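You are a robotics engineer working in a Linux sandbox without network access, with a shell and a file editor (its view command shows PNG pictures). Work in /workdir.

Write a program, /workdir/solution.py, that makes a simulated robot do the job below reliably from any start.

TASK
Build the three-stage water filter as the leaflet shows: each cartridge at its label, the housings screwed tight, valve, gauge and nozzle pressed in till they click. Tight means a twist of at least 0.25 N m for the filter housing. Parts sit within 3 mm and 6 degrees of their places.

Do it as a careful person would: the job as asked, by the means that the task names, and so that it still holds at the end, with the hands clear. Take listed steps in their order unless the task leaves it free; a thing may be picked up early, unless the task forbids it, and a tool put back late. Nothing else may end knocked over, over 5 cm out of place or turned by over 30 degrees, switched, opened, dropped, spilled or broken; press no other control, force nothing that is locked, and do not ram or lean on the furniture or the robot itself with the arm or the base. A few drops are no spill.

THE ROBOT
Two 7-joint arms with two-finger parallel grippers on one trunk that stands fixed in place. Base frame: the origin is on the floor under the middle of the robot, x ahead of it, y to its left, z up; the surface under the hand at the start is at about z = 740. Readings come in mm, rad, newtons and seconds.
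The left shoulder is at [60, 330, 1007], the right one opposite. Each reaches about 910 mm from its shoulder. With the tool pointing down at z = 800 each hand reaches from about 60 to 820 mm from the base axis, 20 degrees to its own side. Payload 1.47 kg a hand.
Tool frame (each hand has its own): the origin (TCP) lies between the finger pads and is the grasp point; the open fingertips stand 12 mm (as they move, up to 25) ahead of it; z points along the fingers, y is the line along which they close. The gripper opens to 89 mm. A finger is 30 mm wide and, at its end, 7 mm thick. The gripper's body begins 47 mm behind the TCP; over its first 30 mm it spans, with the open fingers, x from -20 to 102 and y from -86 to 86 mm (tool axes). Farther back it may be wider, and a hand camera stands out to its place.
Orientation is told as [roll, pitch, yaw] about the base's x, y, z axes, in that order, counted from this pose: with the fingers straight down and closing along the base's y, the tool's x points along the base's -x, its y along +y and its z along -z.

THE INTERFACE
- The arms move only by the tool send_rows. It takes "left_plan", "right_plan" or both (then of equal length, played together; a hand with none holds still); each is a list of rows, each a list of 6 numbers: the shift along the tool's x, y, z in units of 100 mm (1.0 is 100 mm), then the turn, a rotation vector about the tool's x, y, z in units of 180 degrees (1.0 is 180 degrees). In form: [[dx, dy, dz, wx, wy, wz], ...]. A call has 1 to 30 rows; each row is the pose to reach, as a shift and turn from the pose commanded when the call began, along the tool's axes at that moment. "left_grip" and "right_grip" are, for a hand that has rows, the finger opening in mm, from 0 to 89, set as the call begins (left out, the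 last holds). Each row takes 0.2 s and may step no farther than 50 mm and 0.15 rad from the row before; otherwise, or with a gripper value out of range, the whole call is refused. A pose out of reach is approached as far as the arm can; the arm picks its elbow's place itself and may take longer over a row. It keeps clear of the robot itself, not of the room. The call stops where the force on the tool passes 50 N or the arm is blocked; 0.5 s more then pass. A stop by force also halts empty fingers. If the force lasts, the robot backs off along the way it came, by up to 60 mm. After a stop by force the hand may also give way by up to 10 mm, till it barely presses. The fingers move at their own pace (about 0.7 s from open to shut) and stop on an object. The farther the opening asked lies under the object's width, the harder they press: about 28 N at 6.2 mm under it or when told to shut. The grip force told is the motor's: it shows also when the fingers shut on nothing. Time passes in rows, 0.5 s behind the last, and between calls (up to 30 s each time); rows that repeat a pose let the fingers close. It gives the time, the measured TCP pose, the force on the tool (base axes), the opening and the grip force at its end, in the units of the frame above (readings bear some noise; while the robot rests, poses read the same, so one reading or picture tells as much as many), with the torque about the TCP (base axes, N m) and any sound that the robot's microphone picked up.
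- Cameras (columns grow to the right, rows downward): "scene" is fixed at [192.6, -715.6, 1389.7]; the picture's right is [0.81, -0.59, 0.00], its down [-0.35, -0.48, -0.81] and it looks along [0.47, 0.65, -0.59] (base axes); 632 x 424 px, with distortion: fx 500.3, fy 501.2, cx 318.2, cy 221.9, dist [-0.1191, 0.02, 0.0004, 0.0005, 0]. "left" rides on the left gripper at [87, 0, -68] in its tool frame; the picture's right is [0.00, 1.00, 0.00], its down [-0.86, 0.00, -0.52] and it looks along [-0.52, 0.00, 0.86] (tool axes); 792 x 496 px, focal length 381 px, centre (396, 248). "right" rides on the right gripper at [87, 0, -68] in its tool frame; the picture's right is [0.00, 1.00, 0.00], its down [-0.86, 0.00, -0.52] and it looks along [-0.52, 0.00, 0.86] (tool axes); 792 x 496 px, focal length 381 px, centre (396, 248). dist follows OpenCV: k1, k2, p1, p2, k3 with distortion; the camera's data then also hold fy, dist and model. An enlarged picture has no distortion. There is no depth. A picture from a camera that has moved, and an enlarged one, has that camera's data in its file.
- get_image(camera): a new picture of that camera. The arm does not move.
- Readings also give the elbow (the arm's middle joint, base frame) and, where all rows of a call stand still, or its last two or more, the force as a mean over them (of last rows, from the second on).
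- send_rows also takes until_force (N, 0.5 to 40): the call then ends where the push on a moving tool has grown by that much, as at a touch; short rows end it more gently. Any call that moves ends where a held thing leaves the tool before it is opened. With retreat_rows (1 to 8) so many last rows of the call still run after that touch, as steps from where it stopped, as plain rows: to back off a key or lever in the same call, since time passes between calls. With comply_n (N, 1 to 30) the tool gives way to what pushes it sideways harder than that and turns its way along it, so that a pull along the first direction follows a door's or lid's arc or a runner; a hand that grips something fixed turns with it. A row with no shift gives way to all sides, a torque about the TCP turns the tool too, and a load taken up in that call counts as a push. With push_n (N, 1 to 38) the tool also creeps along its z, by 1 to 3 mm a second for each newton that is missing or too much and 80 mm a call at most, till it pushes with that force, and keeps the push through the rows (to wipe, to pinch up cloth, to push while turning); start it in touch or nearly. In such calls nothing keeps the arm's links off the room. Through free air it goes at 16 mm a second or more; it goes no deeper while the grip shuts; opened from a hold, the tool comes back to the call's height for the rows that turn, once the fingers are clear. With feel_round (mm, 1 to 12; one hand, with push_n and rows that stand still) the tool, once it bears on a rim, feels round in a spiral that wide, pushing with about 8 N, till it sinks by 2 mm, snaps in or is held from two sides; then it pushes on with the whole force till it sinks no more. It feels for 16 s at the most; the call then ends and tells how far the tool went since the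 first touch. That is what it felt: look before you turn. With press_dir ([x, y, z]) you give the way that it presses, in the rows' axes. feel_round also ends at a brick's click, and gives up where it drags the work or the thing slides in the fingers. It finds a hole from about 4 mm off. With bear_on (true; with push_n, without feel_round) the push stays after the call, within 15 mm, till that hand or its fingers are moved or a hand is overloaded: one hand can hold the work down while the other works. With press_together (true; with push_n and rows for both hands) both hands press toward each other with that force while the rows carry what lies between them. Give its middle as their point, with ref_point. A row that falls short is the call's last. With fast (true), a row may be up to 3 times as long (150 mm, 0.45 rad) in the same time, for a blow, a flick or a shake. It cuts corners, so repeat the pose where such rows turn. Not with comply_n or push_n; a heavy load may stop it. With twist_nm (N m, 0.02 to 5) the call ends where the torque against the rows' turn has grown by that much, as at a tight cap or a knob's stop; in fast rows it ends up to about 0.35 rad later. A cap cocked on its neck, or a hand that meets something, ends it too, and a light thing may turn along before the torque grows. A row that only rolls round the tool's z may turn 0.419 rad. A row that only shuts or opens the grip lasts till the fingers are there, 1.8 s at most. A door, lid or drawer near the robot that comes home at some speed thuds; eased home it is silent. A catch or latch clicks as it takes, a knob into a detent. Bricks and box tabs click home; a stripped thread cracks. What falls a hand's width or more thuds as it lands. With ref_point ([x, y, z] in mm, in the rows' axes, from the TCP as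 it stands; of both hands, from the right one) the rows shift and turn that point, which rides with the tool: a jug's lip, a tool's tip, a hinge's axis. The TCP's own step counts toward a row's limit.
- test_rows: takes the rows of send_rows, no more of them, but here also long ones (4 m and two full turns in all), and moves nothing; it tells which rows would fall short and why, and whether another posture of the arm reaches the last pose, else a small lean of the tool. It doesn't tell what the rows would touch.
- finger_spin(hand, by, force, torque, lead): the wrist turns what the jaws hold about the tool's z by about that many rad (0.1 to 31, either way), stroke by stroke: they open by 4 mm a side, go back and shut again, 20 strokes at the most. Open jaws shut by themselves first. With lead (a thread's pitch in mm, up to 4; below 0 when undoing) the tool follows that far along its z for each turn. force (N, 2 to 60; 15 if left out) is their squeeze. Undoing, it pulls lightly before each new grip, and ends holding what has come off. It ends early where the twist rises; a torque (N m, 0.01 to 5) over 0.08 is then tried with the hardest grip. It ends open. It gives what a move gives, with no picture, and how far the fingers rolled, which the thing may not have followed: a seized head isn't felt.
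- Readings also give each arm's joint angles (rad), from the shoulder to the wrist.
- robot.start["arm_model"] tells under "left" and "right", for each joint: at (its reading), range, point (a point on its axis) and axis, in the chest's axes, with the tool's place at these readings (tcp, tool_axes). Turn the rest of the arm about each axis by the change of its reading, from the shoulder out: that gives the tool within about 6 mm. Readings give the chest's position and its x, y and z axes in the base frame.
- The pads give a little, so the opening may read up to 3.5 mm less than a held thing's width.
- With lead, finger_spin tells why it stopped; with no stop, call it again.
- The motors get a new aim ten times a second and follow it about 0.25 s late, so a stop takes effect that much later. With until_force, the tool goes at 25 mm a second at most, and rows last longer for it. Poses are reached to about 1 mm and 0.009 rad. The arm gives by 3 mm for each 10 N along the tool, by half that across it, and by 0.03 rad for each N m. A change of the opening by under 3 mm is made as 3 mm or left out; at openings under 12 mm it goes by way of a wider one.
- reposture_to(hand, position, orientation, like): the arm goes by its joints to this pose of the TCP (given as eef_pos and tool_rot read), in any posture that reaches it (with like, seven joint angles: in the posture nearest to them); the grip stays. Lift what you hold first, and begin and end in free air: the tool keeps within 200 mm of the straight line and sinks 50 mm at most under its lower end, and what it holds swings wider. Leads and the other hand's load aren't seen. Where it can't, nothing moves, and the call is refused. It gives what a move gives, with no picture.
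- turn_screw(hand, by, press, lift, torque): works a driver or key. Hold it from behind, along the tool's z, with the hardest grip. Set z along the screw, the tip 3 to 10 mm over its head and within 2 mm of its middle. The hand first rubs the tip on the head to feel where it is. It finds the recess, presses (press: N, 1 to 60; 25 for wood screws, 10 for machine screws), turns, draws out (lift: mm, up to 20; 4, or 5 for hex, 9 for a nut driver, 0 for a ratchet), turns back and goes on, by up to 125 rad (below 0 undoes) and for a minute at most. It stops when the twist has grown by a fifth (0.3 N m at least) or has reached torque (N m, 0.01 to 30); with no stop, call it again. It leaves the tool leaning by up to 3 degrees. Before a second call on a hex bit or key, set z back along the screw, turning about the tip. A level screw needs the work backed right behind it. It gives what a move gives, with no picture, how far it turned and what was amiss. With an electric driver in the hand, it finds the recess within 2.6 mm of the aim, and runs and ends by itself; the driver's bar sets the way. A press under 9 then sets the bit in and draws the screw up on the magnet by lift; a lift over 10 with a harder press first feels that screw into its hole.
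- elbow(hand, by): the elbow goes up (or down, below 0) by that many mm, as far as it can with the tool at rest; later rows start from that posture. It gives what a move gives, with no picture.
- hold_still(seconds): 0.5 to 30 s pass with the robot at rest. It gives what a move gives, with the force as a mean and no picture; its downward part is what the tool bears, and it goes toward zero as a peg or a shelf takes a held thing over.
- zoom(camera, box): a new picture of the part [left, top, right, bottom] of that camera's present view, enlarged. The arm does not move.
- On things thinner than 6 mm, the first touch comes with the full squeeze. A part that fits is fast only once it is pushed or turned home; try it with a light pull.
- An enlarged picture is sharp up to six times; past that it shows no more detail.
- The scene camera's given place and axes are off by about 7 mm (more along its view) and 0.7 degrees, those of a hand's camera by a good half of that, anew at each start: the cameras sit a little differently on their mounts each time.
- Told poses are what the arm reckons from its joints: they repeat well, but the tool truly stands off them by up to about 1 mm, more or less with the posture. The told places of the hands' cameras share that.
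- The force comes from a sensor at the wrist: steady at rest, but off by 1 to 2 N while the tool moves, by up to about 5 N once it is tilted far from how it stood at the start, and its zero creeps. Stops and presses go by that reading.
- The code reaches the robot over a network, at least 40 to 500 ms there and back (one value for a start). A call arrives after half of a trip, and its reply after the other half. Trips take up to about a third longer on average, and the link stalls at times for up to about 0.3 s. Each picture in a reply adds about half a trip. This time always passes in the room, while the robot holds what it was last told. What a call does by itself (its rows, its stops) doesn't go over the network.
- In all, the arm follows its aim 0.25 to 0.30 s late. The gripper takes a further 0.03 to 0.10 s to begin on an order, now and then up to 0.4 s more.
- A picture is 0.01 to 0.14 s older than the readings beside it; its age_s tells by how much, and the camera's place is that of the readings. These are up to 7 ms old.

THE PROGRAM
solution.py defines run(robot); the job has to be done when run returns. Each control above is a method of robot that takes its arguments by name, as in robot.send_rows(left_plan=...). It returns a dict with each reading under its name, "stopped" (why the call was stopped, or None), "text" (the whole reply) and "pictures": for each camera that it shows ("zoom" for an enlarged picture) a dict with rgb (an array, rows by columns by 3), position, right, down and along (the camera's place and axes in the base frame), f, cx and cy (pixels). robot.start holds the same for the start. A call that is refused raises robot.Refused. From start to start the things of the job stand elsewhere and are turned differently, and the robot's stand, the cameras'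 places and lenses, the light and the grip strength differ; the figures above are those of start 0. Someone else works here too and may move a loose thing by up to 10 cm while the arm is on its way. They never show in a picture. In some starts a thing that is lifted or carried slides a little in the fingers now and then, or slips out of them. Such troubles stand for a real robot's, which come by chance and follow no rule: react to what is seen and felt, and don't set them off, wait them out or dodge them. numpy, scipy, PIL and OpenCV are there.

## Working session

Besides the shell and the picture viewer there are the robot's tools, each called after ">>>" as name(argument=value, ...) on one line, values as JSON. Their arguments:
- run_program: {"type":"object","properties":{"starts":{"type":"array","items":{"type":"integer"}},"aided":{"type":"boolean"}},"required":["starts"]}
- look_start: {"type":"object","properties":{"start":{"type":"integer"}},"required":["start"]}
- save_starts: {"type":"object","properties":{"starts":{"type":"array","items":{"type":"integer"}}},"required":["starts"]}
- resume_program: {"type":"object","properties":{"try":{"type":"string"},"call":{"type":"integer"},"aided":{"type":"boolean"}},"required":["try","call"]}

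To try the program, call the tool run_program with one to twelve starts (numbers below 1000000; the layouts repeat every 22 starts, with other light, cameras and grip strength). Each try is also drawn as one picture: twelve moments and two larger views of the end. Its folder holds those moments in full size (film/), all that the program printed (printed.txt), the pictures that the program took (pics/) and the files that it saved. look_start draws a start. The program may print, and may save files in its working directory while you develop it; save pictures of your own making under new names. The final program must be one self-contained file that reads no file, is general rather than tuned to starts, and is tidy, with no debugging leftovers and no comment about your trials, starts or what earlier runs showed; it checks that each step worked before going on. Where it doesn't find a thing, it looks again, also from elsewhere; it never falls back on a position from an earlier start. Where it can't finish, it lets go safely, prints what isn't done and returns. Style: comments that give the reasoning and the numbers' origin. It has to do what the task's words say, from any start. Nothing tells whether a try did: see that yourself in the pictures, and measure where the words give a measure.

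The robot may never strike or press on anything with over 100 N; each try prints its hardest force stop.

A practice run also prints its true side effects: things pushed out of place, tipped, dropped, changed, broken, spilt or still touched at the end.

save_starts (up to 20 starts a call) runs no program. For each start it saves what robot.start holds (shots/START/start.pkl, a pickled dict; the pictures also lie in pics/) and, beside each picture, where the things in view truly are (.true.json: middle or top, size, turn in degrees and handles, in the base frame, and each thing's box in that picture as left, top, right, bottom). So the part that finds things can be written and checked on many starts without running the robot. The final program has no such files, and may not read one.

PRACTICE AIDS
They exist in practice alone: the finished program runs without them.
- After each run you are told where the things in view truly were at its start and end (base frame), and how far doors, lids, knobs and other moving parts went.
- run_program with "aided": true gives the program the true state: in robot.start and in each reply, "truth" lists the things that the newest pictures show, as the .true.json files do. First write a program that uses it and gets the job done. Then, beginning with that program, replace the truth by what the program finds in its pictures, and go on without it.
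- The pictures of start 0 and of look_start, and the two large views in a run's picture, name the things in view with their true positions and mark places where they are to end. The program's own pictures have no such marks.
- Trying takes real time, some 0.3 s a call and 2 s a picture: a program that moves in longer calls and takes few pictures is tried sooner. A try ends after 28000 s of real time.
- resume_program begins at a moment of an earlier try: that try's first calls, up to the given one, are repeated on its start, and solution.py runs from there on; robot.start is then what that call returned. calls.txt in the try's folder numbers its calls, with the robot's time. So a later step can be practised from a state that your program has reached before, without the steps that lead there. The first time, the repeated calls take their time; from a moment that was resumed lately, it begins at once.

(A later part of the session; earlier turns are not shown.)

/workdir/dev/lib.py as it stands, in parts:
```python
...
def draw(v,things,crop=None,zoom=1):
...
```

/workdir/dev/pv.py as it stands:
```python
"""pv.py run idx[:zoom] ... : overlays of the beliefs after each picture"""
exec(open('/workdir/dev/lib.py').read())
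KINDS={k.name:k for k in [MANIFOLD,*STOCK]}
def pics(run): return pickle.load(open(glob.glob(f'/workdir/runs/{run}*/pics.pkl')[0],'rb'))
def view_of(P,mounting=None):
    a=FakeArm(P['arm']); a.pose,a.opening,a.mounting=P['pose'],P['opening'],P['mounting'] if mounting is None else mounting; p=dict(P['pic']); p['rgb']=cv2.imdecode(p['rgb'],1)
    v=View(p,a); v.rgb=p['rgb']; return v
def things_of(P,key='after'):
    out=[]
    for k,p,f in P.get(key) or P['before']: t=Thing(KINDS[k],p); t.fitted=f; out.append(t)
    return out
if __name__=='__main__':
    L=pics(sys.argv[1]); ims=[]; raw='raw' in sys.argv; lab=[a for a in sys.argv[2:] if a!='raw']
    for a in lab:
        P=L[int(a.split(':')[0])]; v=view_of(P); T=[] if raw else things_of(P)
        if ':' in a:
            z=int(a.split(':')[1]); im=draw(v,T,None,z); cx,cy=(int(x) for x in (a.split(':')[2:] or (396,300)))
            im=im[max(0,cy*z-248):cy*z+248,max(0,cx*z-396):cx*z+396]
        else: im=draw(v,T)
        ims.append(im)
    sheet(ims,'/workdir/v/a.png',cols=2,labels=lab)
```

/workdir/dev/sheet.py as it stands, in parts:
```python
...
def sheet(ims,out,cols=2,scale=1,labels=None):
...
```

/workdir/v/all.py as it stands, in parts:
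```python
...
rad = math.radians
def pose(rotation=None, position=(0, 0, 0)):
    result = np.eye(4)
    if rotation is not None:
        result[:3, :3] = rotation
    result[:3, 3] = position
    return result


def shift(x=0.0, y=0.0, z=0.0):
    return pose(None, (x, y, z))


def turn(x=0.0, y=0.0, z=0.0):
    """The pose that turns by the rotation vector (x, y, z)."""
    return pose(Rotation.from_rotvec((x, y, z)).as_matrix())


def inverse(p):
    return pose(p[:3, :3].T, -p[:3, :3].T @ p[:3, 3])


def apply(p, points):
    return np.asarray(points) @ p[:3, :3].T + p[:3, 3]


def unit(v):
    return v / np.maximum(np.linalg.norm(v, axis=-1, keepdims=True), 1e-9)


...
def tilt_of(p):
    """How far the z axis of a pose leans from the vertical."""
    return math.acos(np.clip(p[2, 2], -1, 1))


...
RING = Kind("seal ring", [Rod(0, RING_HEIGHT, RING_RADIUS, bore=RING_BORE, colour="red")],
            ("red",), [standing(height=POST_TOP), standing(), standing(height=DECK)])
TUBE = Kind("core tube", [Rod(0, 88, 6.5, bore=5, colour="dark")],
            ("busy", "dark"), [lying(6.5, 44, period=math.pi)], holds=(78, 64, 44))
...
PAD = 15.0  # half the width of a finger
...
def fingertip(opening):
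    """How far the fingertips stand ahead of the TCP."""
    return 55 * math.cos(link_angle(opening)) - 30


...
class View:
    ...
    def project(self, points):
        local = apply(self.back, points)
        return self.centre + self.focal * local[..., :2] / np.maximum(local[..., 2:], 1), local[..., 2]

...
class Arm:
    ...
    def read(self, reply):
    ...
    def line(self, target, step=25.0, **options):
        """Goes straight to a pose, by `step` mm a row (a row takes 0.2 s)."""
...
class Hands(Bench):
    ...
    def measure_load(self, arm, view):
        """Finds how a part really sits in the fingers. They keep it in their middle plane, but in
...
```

View /workdir/v/a.png

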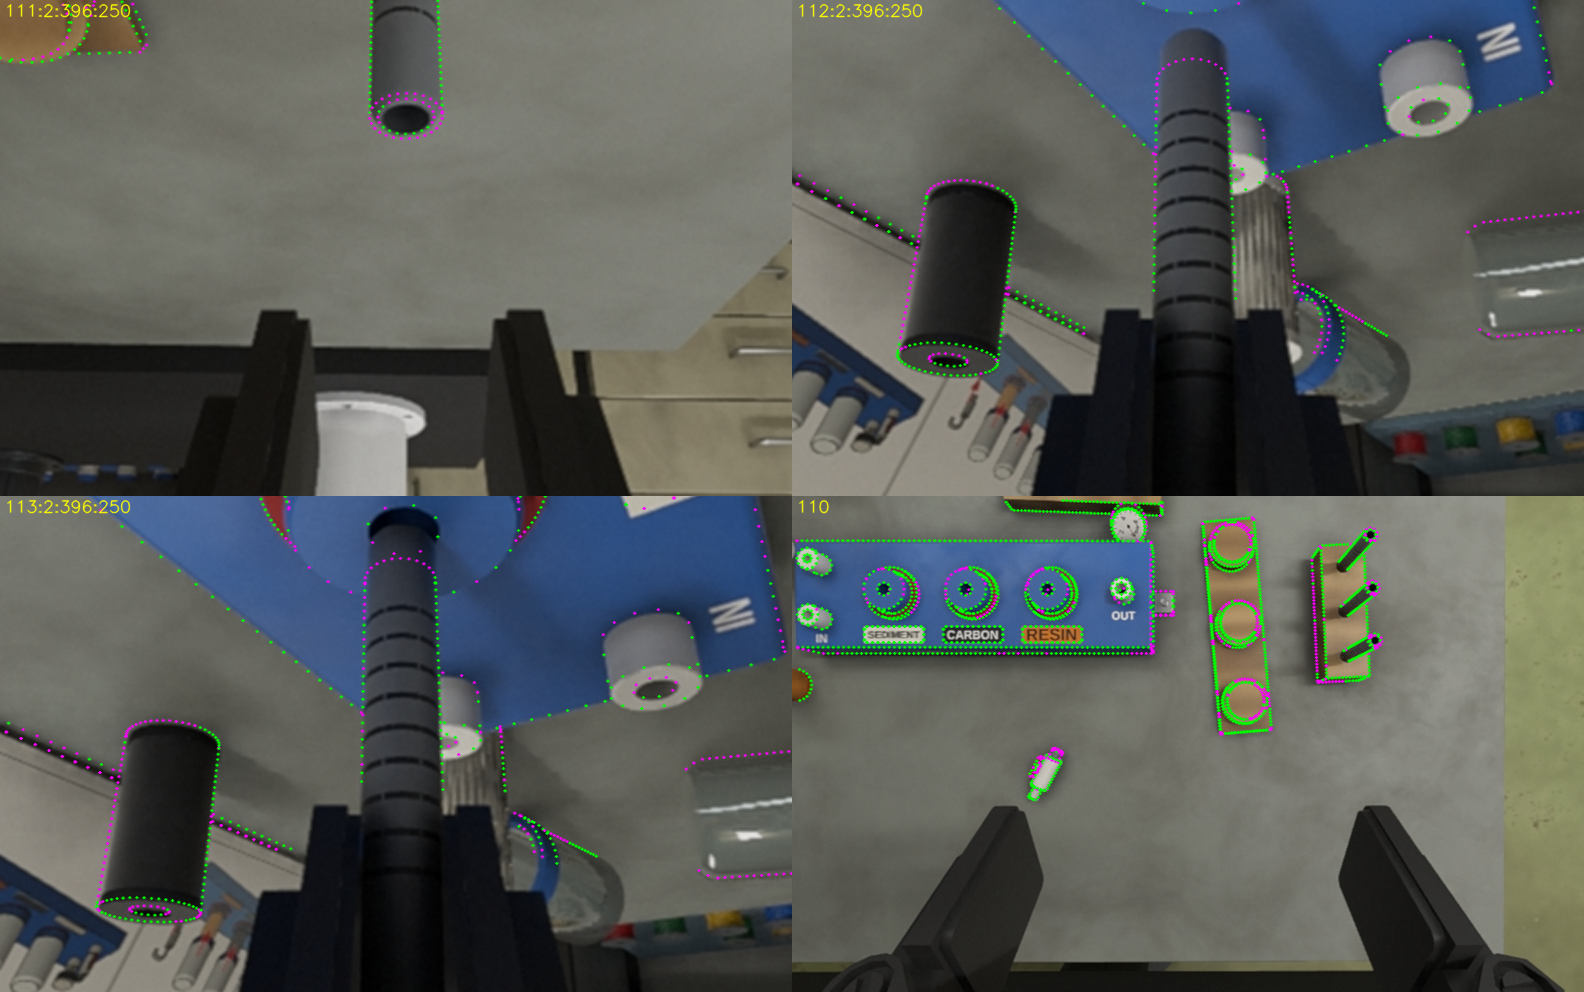

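```bash
cd /workdir && cat dev/t13.py; cat > dev/t16.py <<'EOF'
"""in-hand test: t16.py run... ; perturbs the belief by slides and swings"""
exec(open('/workdir/dev/pv.py').read().split("if __name__")[0])
class H(Hands):
    def __init__(s,things): s.things=things
rng=np.random.default_rng(1); res=collections.defaultdict(list); only=os.environ.get('KIND','')
for run in sys.argv[1:]:
  for i,P in enumerate(pics(run)):
    if P['where'] not in('insert','push_past_seal') or not P['load'] or not P['truth']: continue
    T=things_of(P,'before'); t=T[P['load']]
    if t.kind is RING or only not in t.kind.name: continue
    c=[x for x in P['truth'] if x['name']==t.kind.name]
    if not c: continue
    c=min(c,key=lambda x:np.linalg.norm(np.array(x['centre'])-t.middle)); v=view_of(P); a=v.arm; a.load=t; p0=t.pose.copy()
    e0=np.array(c['centre'])-t.middle; out=f"{run}:{i} {t.kind.name[:9]:9s} true tilt {c['tilt']} belief err {-e0}"
    axis=p0[:3,2]; side=unit(np.cross(a.pose[:3,1],axis)); pads=apply(a.pose,(0,0,fingertip(a.opening)-PAD)); F=pose(np.column_stack([side,np.cross(axis,side),axis]),pads)
    for k,(dx,dz,ry) in enumerate([(0,0,0),(0,4,0),(0,10,0),(1,7,5),(-2,3,-9)]):
        t.pose=(F@shift(dx,0,dz)@turn(y=rad(ry))@inverse(F))@shift(z=e0[2]*(k>0))@p0
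        t0=time.time(); H(T).measure_load(a,v); e=t.middle-c['centre']; et=math.degrees(tilt_of(t.pose))-c['tilt']
        bad=abs(e[2])>2.2 or abs(et)>2.2 or np.linalg.norm(e[:2])>3.2; res[t.kind.name].append(bad)
        out+=f" |{'*' if bad else ' '}{np.linalg.norm(e[:2]):.1f} {e[2]:+.1f} {et:+.0f}"
    print(out,flush=True)
print({k:f'{sum(v)}/{len(v)}' for k,v in res.items()})
EOF
time OMP_NUM_THREADS=1 python3 dev/t16.py 040_start1 040_start2 034 038
```

```text
"""in-hand refits: t13.py run:idx,idx.. ..."""
exec(open('/workdir/dev/pv.py').read().split("if __name__")[0])
ims=[];lab=[]
for a in sys.argv[1:]:
    run,idx=a.split(':'); L=pics(run); held=None
    for i in map(int,idx.split(',')):
        P=L[i]; v=view_of(P); T=things_of(P,'before'); t=T[P['load']]; arm=v.arm
        if held is None: held=inverse(arm.pose)@t.pose; h0=held
        arm.load=t; arm.held=held; t.pose=arm.pose@held
        _fit=fit
        def fit(g,vs,o,d,f):
            _fit(g,vs,o,d,f); x=inverse(arm.pose@h0)@g.pose; print('     ',x[:3,3],np.degrees(rotation_vector(x)),'%.2f'%edge_share(g,vs,o))
        H=Hands.__new__(Hands); H.things=T; H.measure_load(arm,v); held=arm.held; fit=_fit
        tr=min([x for x in P['truth'] if x['name']==t.kind.name],key=lambda x:np.linalg.norm(np.array(x['centre'])-t.middle))
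        d=inverse(h0)@held
        print(a,i,'foot',t.pose[:3,3],'change',d[:3,3],np.degrees(rotation_vector(d)),'share %.2f'%edge_share(t,[v],T),'err',t.middle-tr['centre'],'tilt %.1f'%math.degrees(tilt_of(t.pose)),tr['tilt'],'yaw %.0f'%math.degrees(yaw_of(t.pose)),tr['yaw'],tr['foot_top_z'])
        ims.append(draw(v,[t],(t.middle,330),3)); lab.append(f'{run}:{i}')
sheet(ims[:6],'/workdir/v/a.png',cols=3,labels=lab[:6])
040_start1:112 core tube true tilt 0 belief err [-0.38 -1.19 -0.49] |*1.6 +9.9 +2 |*1.6 +12.1 +1 |*1.6 +12.1 +1 |*3.4 +9.9 +5 |*3.4 +12.1 +11
040_start1:113 core tube true tilt 2 belief err [ 1.12  0.72 10.01] |*1.5 +10.7 -2 |*1.6 +2.9 -1 |*1.5 +10.7 -2 |*3.5 +8.5 -1 |*4.4 +12.9 +11
040_start2:55 core tube true tilt 0 belief err [-2.73 -0.57 -0.5 ] |*1.1 +0.9 +2 |*1.7 +1.6 +3 |*2.1 +11.5 +1 | 0.8 +0.7 +2 |*1.0 +0.9 +2
040_start2:56 core tube true tilt 2 belief err [-0.64 -0.18  0.67] | 0.6 +0.3 -2 |*0.1 +6.0 -1 | 0.5 +0.5 +1 | 0.6 -0.6 -1 |*1.5 +4.0 +6
040_start2:59 core tube true tilt 0 belief err [ 1.52 -1.18 -0.11] | 0.6 +0.3 +2 |*1.8 +4.0 +0 |*1.2 +3.5 +1 |*2.4 +6.9 +3 | 0.7 +0.5 +2
040_start2:60 core tube true tilt 2 belief err [-0.01 -0.85  0.49] | 0.5 +0.5 -2 | 1.2 +1.8 -1 |*0.4 +10.0 -2 | 0.4 -0.2 -1 |*3.4 +3.9 +8
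040_start2:63 core tube true tilt 0 belief err [-0.29 -0.28  0.9 ] | 0.5 +1.8 +1 |*0.6 +2.4 +1 |*0.5 +9.4 +0 |*1.1 +5.4 +3 |*4.4 +3.2 +10
040_start2:64 core tube true tilt 1 belief err [0.79 0.7  4.89] |*1.6 +5.3 +0 |*1.1 +3.7 -0 |*0.8 +8.9 -1 |*1.5 +5.6 +1 |*2.2 +2.9 +7
040_start2:67 sediment  true tilt 0 belief err [0.75 0.31 0.01] | 1.4 -0.0 +0 | 1.4 +0.1 +0 | 1.4 -0.1 +0 | 1.4 -0.1 +0 | 1.4 -0.0 +0
040_start2:68 sediment  true tilt 0 belief err [1.09 0.76 1.16] | 1.2 +0.7 +0 | 1.2 +0.8 +0 | 1.2 +0.7 +0 | 1.2 +0.7 +0 | 1.2 +0.7 +0
040_start2:71 carbon ca true tilt 0 belief err [-0.44  0.12 -0.24] | 0.5 +0.1 +0 |*2.1 -1.7 +4 | 0.8 +0.2 +0 |*0.2 +0.5 +3 |*2.1 -1.7 +4
040_start2:72 carbon ca true tilt 0 belief err [ 1.22 -1.27  1.93] |*2.5 -2.1 +4 |*1.8 +0.9 +3 |*2.5 -2.1 +4 |*1.8 +6.6 +3 |*1.4 +0.8 +3
040_start2:73 carbon ca true tilt 4 belief err [-0.46  3.16 -3.  ] |*2.8 -1.5 -4 |*3.9 +0.9 -2 | 1.6 +0.2 -2 |*2.7 +3.8 -4 |*2.7 -1.5 -4
040_start2:76 resin car true tilt 0 belief err [-0.36  0.44  0.02] | 0.6 -0.5 +1 | 0.6 -0.4 +0 | 0.7 -0.4 +0 | 0.6 -0.4 +1 | 0.6 -0.4 +1
040_start2:77 resin car true tilt 0 belief err [ 0.23 -0.02 -1.2 ] | 0.1 -0.6 +0 | 0.1 -0.5 +0 | 0.1 -0.5 +0 | 0.1 -0.5 +0 | 0.1 -0.5 +0
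040_start2:80 filter ho true tilt 0 belief err [0.01 1.48 0.05] | 1.4 +0.6 +1 | 1.8 +1.4 +0 | 1.5 +0.8 +1 |*2.1 +2.3 +1 | 1.7 +0.7 +1
040_start2:81 filter ho true tilt 0 belief err [0.04 1.92 0.9 ] | 1.8 +1.0 +0 | 2.1 +1.6 +0 |*2.7 +2.9 +1 |*2.4 +2.5 +1 | 2.0 +1.0 +1
040_start2:84 filter ho true tilt 1 belief err [ 0.36 -0.73 -1.32] | 1.6 +0.1 -1 | 2.0 +0.5 -1 | 2.0 +0.4 -1 | 2.0 +0.4 -1 | 1.9 +0.4 -1
040_start2:85 filter ho true tilt 1 belief err [ 1.54 -1.77  0.58] | 2.8 +0.8 -1 | 3.0 +1.1 -1 | 2.9 +1.0 -1 | 2.8 +0.9 -1 | 2.9 +1.0 -1
040_start2:88 filter ho true tilt 0 belief err [ 0.02  0.13 -0.33] | 0.3 -0.6 +0 | 1.6 -0.8 +1 |*1.7 +19.3 +11 | 0.6 -0.9 +1 | 1.9 -0.4 +1
040_start2:89 filter ho true tilt 0 belief err [-0.6   0.52  1.2 ] | 1.1 +0.0 +0 | 1.1 +0.0 +0 | 0.5 +0.0 +0 | 1.3 +0.0 +0 | 1.4 +0.0 +0
040_start2:92 inlet val true tilt 0 belief err [ 0.7  -0.34  0.58] | 0.9 +0.3 +1 | 0.6 +0.4 +0 | 0.9 +0.1 +0 | 1.0 +0.1 +1 | 0.9 +0.3 +1
040_start2:93 inlet val true tilt 1 belief err [ 0.88  0.13 -0.65] | 0.9 -0.5 -0 |*3.9 +1.0 +2 |*2.9 +13.1 -1 | 0.8 -0.5 +1 | 0.8 -0.5 +0
040_start2:94 inlet val true tilt 0 belief err [ 1.21 -0.02  0.3 ] | 1.0 +0.5 +1 | 1.0 +0.5 +2 | 0.7 +0.3 +1 | 0.7 +0.2 +0 |*1.1 +0.5 +2
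034:40 core tube true tilt 0 belief err [-0.55  0.5  -0.61] | 0.8 -1.1 +1 |*0.8 +3.6 +1 |*2.2 +20.6 +4 | 2.2 -1.8 +1 |*2.9 +2.6 +8
034:41 core tube true tilt 1 belief err [ 0.65  1.11 -0.92] | 1.5 -0.4 -1 |*2.7 +2.0 +4 |*1.5 +9.7 -0 |*4.5 +7.5 +9 |*3.5 +3.3 +7
034:44 core tube true tilt 0 belief err [-1.92  0.11  0.4 ] | 0.4 +0.7 +2 | 0.7 +0.1 +1 |*1.5 +10.2 +1 |*2.0 +5.9 +1 |*1.1 +4.1 +8
034:45 core tube true tilt 2 belief err [-1.56  0.04  0.19] | 0.5 +0.7 -1 |*0.6 +5.0 -1 |*0.9 +9.9 -1 |*0.9 +8.4 +6 |*0.9 +2.3 +6
034:48 core tube true tilt 0 belief err [ 1.07 -0.57 -0.41] | 0.5 -0.1 +1 |*1.6 +4.3 +1 |*1.1 +8.8 +1 |*2.2 +7.8 +4 |*1.6 +3.3 +8
034:49 core tube true tilt 2 belief err [ 0.05  0.3  -0.73] | 0.4 -0.9 -2 |*1.0 -1.2 +4 |*0.5 +10.6 -2 |*0.8 +9.8 +2 |*2.5 +1.4 +6
034:52 sediment  true tilt 3 belief err [-0.04  0.14 -0.17] | 0.9 +0.3 +0 | 0.7 +0.4 +0 |*4.0 -0.5 +1 |*4.3 -0.6 +1 |*4.6 -0.7 +1
034:53 sediment  true tilt 0 belief err [0.95 0.9  1.44] | 0.5 -0.1 +0 | 0.5 -0.1 +0 |*4.7 -1.6 +1 |*4.6 -1.6 +1 |*4.5 -1.5 +1
034:66 carbon ca true tilt 0 belief err [ 0.12 -0.32  0.03] | 0.3 +0.1 +0 | 0.4 +0.1 +0 | 0.4 +0.1 +0 | 0.4 +0.1 +0 | 0.4 +0.1 +0
034:67 carbon ca true tilt 0 belief err [-0.18 -0.03  0.35] | 0.3 +0.8 +0 | 0.4 +0.9 +0 | 0.3 +0.8 +0 | 0.3 +0.8 +0 | 0.3 +0.8 +0
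034:70 resin car true tilt 0 belief err [0.73 0.35 0.12] |*3.7 -1.4 +4 |*3.7 -1.4 +4 | 2.9 -1.8 +1 |*3.6 -1.4 +3 | 2.9 -1.9 +1
034:71 resin car true tilt 4 belief err [ 2.06 -2.96 -1.04] |*3.7 -0.8 -4 |*3.7 -0.8 -4 |*3.7 -0.8 -4 |*3.7 -0.8 -4 |*3.7 -0.8 -4
034:74 filter ho true tilt 0 belief err [ 0.36 -0.26 -0.02] | 1.2 +1.2 +1 |*1.2 +2.4 +0 | 1.5 +1.5 +1 | 1.5 +1.5 +1 | 1.5 +1.4 +1
034:75 filter ho true tilt 1 belief err [ 0.08 -0.66  0.63] | 0.8 +0.7 -1 | 0.9 +1.7 -0 | 0.9 +0.8 -1 | 0.8 +0.8 -1 | 0.9 +0.7 -1
034:78 filter ho true tilt 0 belief err [0.12 0.76 1.68] | 0.6 +0.9 +0 | 0.8 +1.0 +0 | 0.8 +1.0 +0 | 0.7 +0.9 +0 | 0.6 +0.7 +1
034:79 filter ho true tilt 0 belief err [-0.12 -0.38 -0.25] | 0.9 +1.0 +0 | 1.1 +1.3 +0 | 1.0 +1.2 +0 | 1.5 +1.8 +0 | 1.0 +1.1 +0
034:82 filter ho true tilt 0 belief err [-0.02 -0.08  0.11] | 0.3 +0.5 +0 | 0.3 +0.5 +0 | 0.3 +0.5 +0 | 0.3 +0.5 +0 | 0.6 +0.4 +0
034:83 filter ho true tilt 0 belief err [ 0.36  0.76 -0.28] | 0.8 +0.5 +0 | 0.7 +0.5 +0 | 0.7 +0.5 +0 | 0.8 +0.5 +0 | 0.8 +0.5 +0
034:86 inlet val true tilt 2 belief err [2.82 1.98 0.23] | 1.3 -0.0 +0 | 0.3 +0.2 +1 | 0.6 +0.2 +1 | 0.3 +0.2 +1 | 0.3 +0.2 +1
034:87 inlet val true tilt 2 belief err [ 2.34  2.32 -0.47] | 1.1 -0.2 +0 | 0.2 +0.0 +1 | 0.5 +0.0 +1 | 0.1 +0.0 +1 |*1.3 +0.3 +4
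034:88 inlet val true tilt 0 belief err [-1.54 -0.81  0.13] | 1.1 +0.5 +0 | 1.6 +0.4 +0 | 1.8 +0.4 +0 | 1.4 +0.4 +1 | 1.2 +0.5 +1
038:1 inlet val true tilt 2 belief err [3.12 3.07 0.22] | 0.1 +0.6 +1 | 0.7 +0.6 +0 | 0.7 +0.6 +0 | 0.6 +0.6 +0 | 0.4 +0.6 +1
038:2 inlet val true tilt 1 belief err [-0.68 -0.31 -0.46] | 1.0 -0.1 -1 | 1.1 -0.1 -1 | 1.2 -0.1 -1 | 1.2 -0.1 -1 | 1.1 -0.1 -1
038:3 inlet val true tilt 2 belief err [-0.31 -0.72  0.17] | 0.4 +0.6 -1 | 0.6 +0.7 -1 | 0.4 +0.6 -1 | 0.7 +0.6 -0 | 0.5 +0.6 -1
038:11 pressure  true tilt 0 belief err [-0.44 -0.3   0.36] | 0.8 -0.3 +1 | 0.7 -0.3 +1 | 0.9 -0.2 +1 |*1.7 +1.5 +5 | 0.8 -0.3 +1
038:12 pressure  true tilt 1 belief err [-0.94  0.12  0.07] | 0.9 -0.5 -1 | 1.3 -0.3 -0 | 2.0 +0.2 +1 |*1.8 +17.1 -1 |*0.7 +1.8 +7
038:13 pressure  true tilt 1 belief err [-0.54  0.09 -1.08] | 0.8 +0.1 -1 | 0.8 +0.1 -1 | 1.2 +0.1 -1 | 1.4 +0.1 -1 | 1.4 +0.1 -1
038:21 outlet no true tilt 1 belief err [ 0.56 -0.53 -0.76] | 0.5 +0.4 -1 | 0.8 +0.3 -1 |*0.6 +12.8 -1 | 1.9 +0.6 -0 | 0.4 +0.2 -0
038:22 outlet no true tilt 1 belief err [ 0.14  0.44 -0.35] | 0.7 -0.2 -1 | 1.3 -0.3 -0 |*0.6 +12.2 -1 | 2.1 -0.5 +1 | 1.0 -0.2 -0
038:23 outlet no true tilt 3 belief err [ 0.68  0.13 -0.8 ] | 0.9 -1.6 -2 | 0.8 +2.2 -2 |*0.9 +11.9 -2 |*1.6 +3.0 +2 |*7.0 +0.8 +12
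{'core tube': '52/70', 'sediment cartridge': '6/20', 'carbon cartridge': '12/25', 'resin cartridge': '8/20', 'filter housing': '5/60', 'inlet valve': '4/45', 'pressure gauge': '3/15', 'outlet nozzle': '5/15'}
real	0m26.783s
user	0m26.280s
sys	0m0.385s
```

```bash
cd /workdir && cat > dev/t17.py <<'EOF'
"""overlays of the belief before the measurement: run:idx ..."""
exec(open('/workdir/dev/pv.py').read().split("if __name__")[0])
ims=[]
for a in sys.argv[1:]:
    run,i=a.split(':'); P=pics(run)[int(i)]; v=view_of(P); T=things_of(P,'before'); t=T[P['load']]
    ims.append(draw(v,[t],(apply(t.pose,(0,0,22)),390),3))
sheet(ims,'/workdir/v/a.png',cols=2,labels=sys.argv[1:])
EOF
python3 dev/t17.py 034:70 040_start2:71 034:52 040_start2:80
```

```text
(no output)
```

View /workdir/v/a.png

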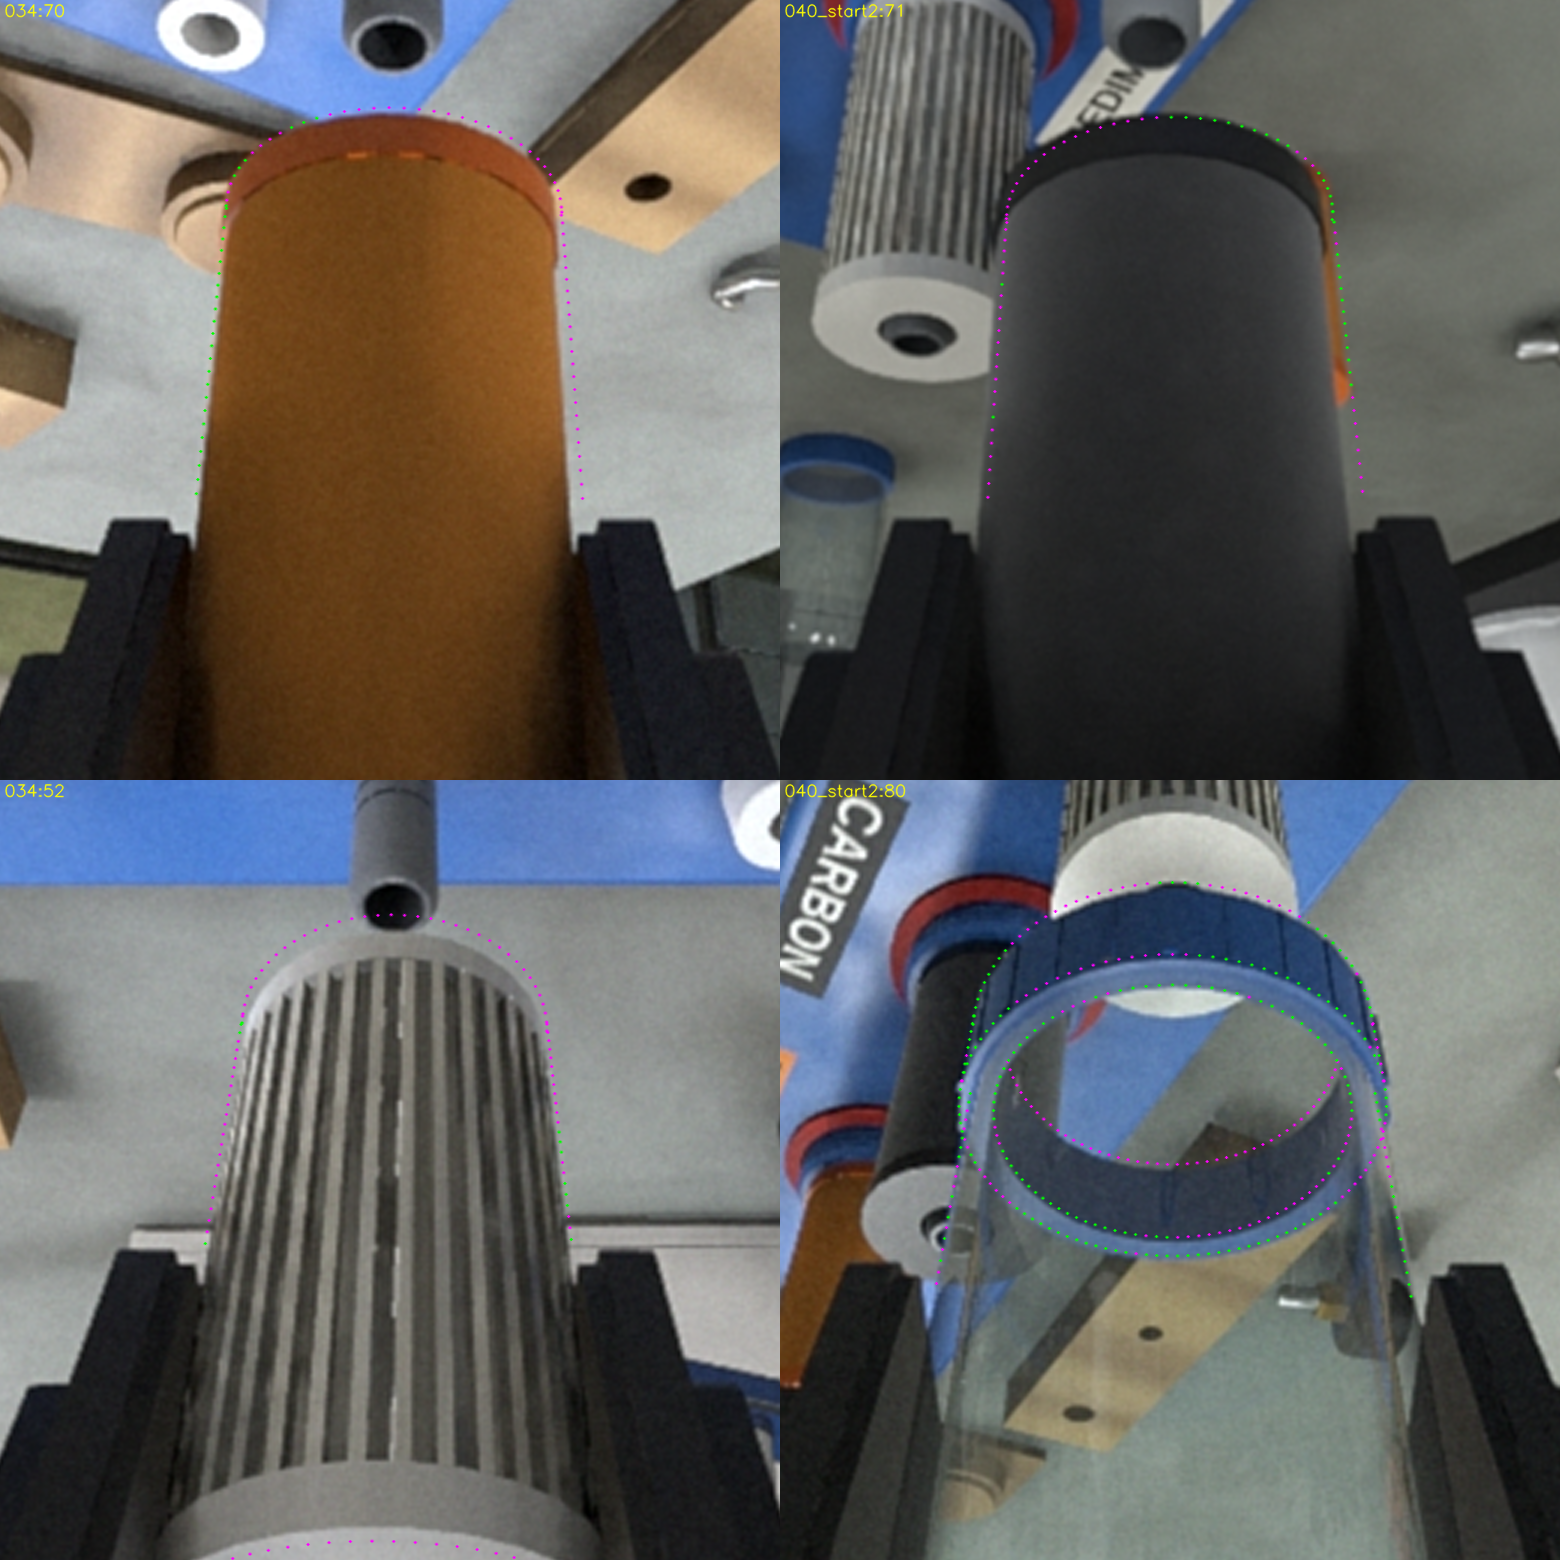

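```bash
cd /workdir && cat > dev/t18.py <<'EOF'
"""unwraps a held part: columns = lateral mm at the axis' depth, rows = height; plus the near side's centre line"""
exec(open('/workdir/dev/pv.py').read().split("if __name__")[0])
ims=[]
for a in sys.argv[1:]:
    run,i=a.split(':'); P=pics(run)[int(i)]; v=view_of(P); T=things_of(P,'before'); t=T[P['load']]
    R=max(s.radii[0] for s in t.kind.solids if isinstance(s,Rod))
    e=apply(inverse(t.pose),v.eye); a0=math.atan2(e[1],e[0]); d=math.hypot(*e[:2])
    zs=np.arange(-6,72,0.1); rs=np.arange(-1.6,1.6,0.02); out=[]; prof=[]
    for side in(-1,1):
        ang=a0+side*math.acos(R/d); pts=np.array([[((R+r)*math.cos(ang),(R+r)*math.sin(ang),z) for r in rs] for z in zs])
        im=cv2.remap(v.rgb,np.float32(v.project(apply(t.pose,pts))[0]),None,cv2.INTER_CUBIC); out.append(im)
        g=np.linalg.norm(cv2.Sobel(cv2.GaussianBlur(im.astype(np.float32),(0,0),sigmaX=6,sigmaY=8),-1,1,0),axis=2); prof.append(rs[g.argmax(1)])
    pts=np.array([[(R*math.cos(a0+b),R*math.sin(a0+b),z) for b in np.linspace(-.6,.6,70)] for z in zs])
    mid=cv2.remap(v.rgb,np.float32(v.project(apply(t.pose,pts))[0]),None,cv2.INTER_CUBIC)
    im=np.hstack([out[0][:,::-1],mid,out[1]])[...,::-1].copy()
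    for z in range(0,72,5): cv2.putText(im,str(z),(165,int((z+6)*10)+3),0,.35,(0,255,255)); cv2.line(im,(185,int((z+6)*10)),(192,int((z+6)*10)),(0,255,255))
    for x in (80,310): im[::6,x]=(0,255,0)
    ims.append(im); r=R+(prof[0]+prof[1])/2
    print(a,t.kind.name,' '.join(f'{z}:{r[int((z+6)*10)]:.2f}' for z in (2,4,8,11,16,20,25,30,35,40)))
    if t.kind is TUBE:
        g=cv2.GaussianBlur(mid.astype(np.float32).mean((1,2))[:,None],(0,0),3)[:,0]; print('   minima',[round(zs[k],1) for k in range(20,len(zs)-20) if g[k]==g[k-20:k+20].min() and g[k]<g[k-15]-4])
sheet(ims,'/workdir/v/a.png',cols=4,labels=sys.argv[1:])
EOF
python3 dev/t18.py 034:40 034:44 034:48 040_start2:55 040_start2:59 034:66 040_start2:76 040_start2:67 034:74 034:78 034:82 040_start2:80 040_start2:84 040_start2:88 >v/o.txt; cat v/o.txt; python3 dev/t18.py 034:44 040_start2:55 034:66 040_start2:76 040_start2:67 034:74 034:82 040_start2:88 > /dev/null
```

```text
034:40 core tube 2:6.52 4:6.46 8:6.00 11:6.11 16:5.96 20:6.01 25:6.59 30:6.51 35:6.30 40:6.09
   minima [np.float64(19.7), np.float64(25.6), np.float64(31.5), np.float64(37.4), np.float64(43.3), np.float64(49.3), np.float64(55.2), np.float64(61.2), np.float64(67.1)]
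034:44 core tube 2:5.89 4:6.02 8:6.16 11:6.08 16:6.01 20:6.19 25:6.09 30:5.94 35:5.89 40:5.86
   minima [np.float64(22.4), np.float64(28.2), np.float64(34.0), np.float64(39.8), np.float64(45.5), np.float64(51.3), np.float64(57.1), np.float64(62.8), np.float64(68.6)]
034:48 core tube 2:7.22 4:6.32 8:6.40 11:6.43 16:6.95 20:6.37 25:6.26 30:6.12 35:6.16 40:6.45
   minima [np.float64(21.7), np.float64(27.5), np.float64(33.3), np.float64(39.1), np.float64(45.0), np.float64(50.8), np.float64(56.6), np.float64(62.4), np.float64(68.2)]
040_start2:55 core tube 2:5.23 4:5.78 8:6.04 11:6.02 16:5.93 20:5.77 25:6.13 30:6.31 35:6.35 40:6.39
   minima [np.float64(7.7), np.float64(24.3), np.float64(30.0), np.float64(35.6), np.float64(41.4), np.float64(47.1), np.float64(52.8), np.float64(58.5), np.float64(64.2), np.float64(69.9)]
040_start2:59 core tube 2:5.94 4:6.42 8:6.97 11:6.06 16:6.70 20:6.28 25:6.13 30:6.02 35:6.10 40:6.47
   minima [np.float64(22.3), np.float64(28.0), np.float64(33.7), np.float64(39.5), np.float64(45.3), np.float64(51.0), np.float64(56.8), np.float64(62.6), np.float64(68.3)]
034:66 carbon cartridge 2:19.35 4:18.69 8:18.45 11:18.45 16:18.30 20:18.37 25:18.35 30:18.38 35:19.25 40:18.29
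040_start2:76 resin cartridge 2:19.13 4:19.13 8:18.97 11:18.68 16:18.65 20:18.65 25:18.63 30:18.63 35:19.81 40:19.33
040_start2:67 sediment cartridge 2:17.99 4:17.98 8:18.04 11:18.23 16:18.19 20:18.20 25:18.20 30:18.78 35:18.19 40:18.77
034:74 filter housing 2:27.01 4:26.97 8:27.64 11:27.60 16:27.19 20:27.20 25:26.31 30:25.97 35:25.92 40:25.87
034:78 filter housing 2:27.80 4:27.79 8:27.77 11:27.53 16:25.84 20:25.90 25:26.11 30:25.87 35:26.26 40:25.98
034:82 filter housing 2:26.72 4:26.94 8:26.95 11:26.95 16:26.07 20:25.81 25:25.72 30:25.75 35:25.68 40:25.62
040_start2:80 filter housing 2:26.91 4:27.23 8:27.20 11:27.15 16:26.90 20:26.15 25:25.86 30:25.69 35:25.69 40:25.77
040_start2:84 filter housing 2:27.24 4:27.47 8:27.48 11:27.74 16:26.59 20:25.82 25:25.98 30:26.12 35:26.13 40:26.17
040_start2:88 filter housing 2:27.49 4:27.48 8:27.51 11:27.47 16:26.81 20:26.15 25:26.12 30:26.00 35:25.91 40:25.64
```

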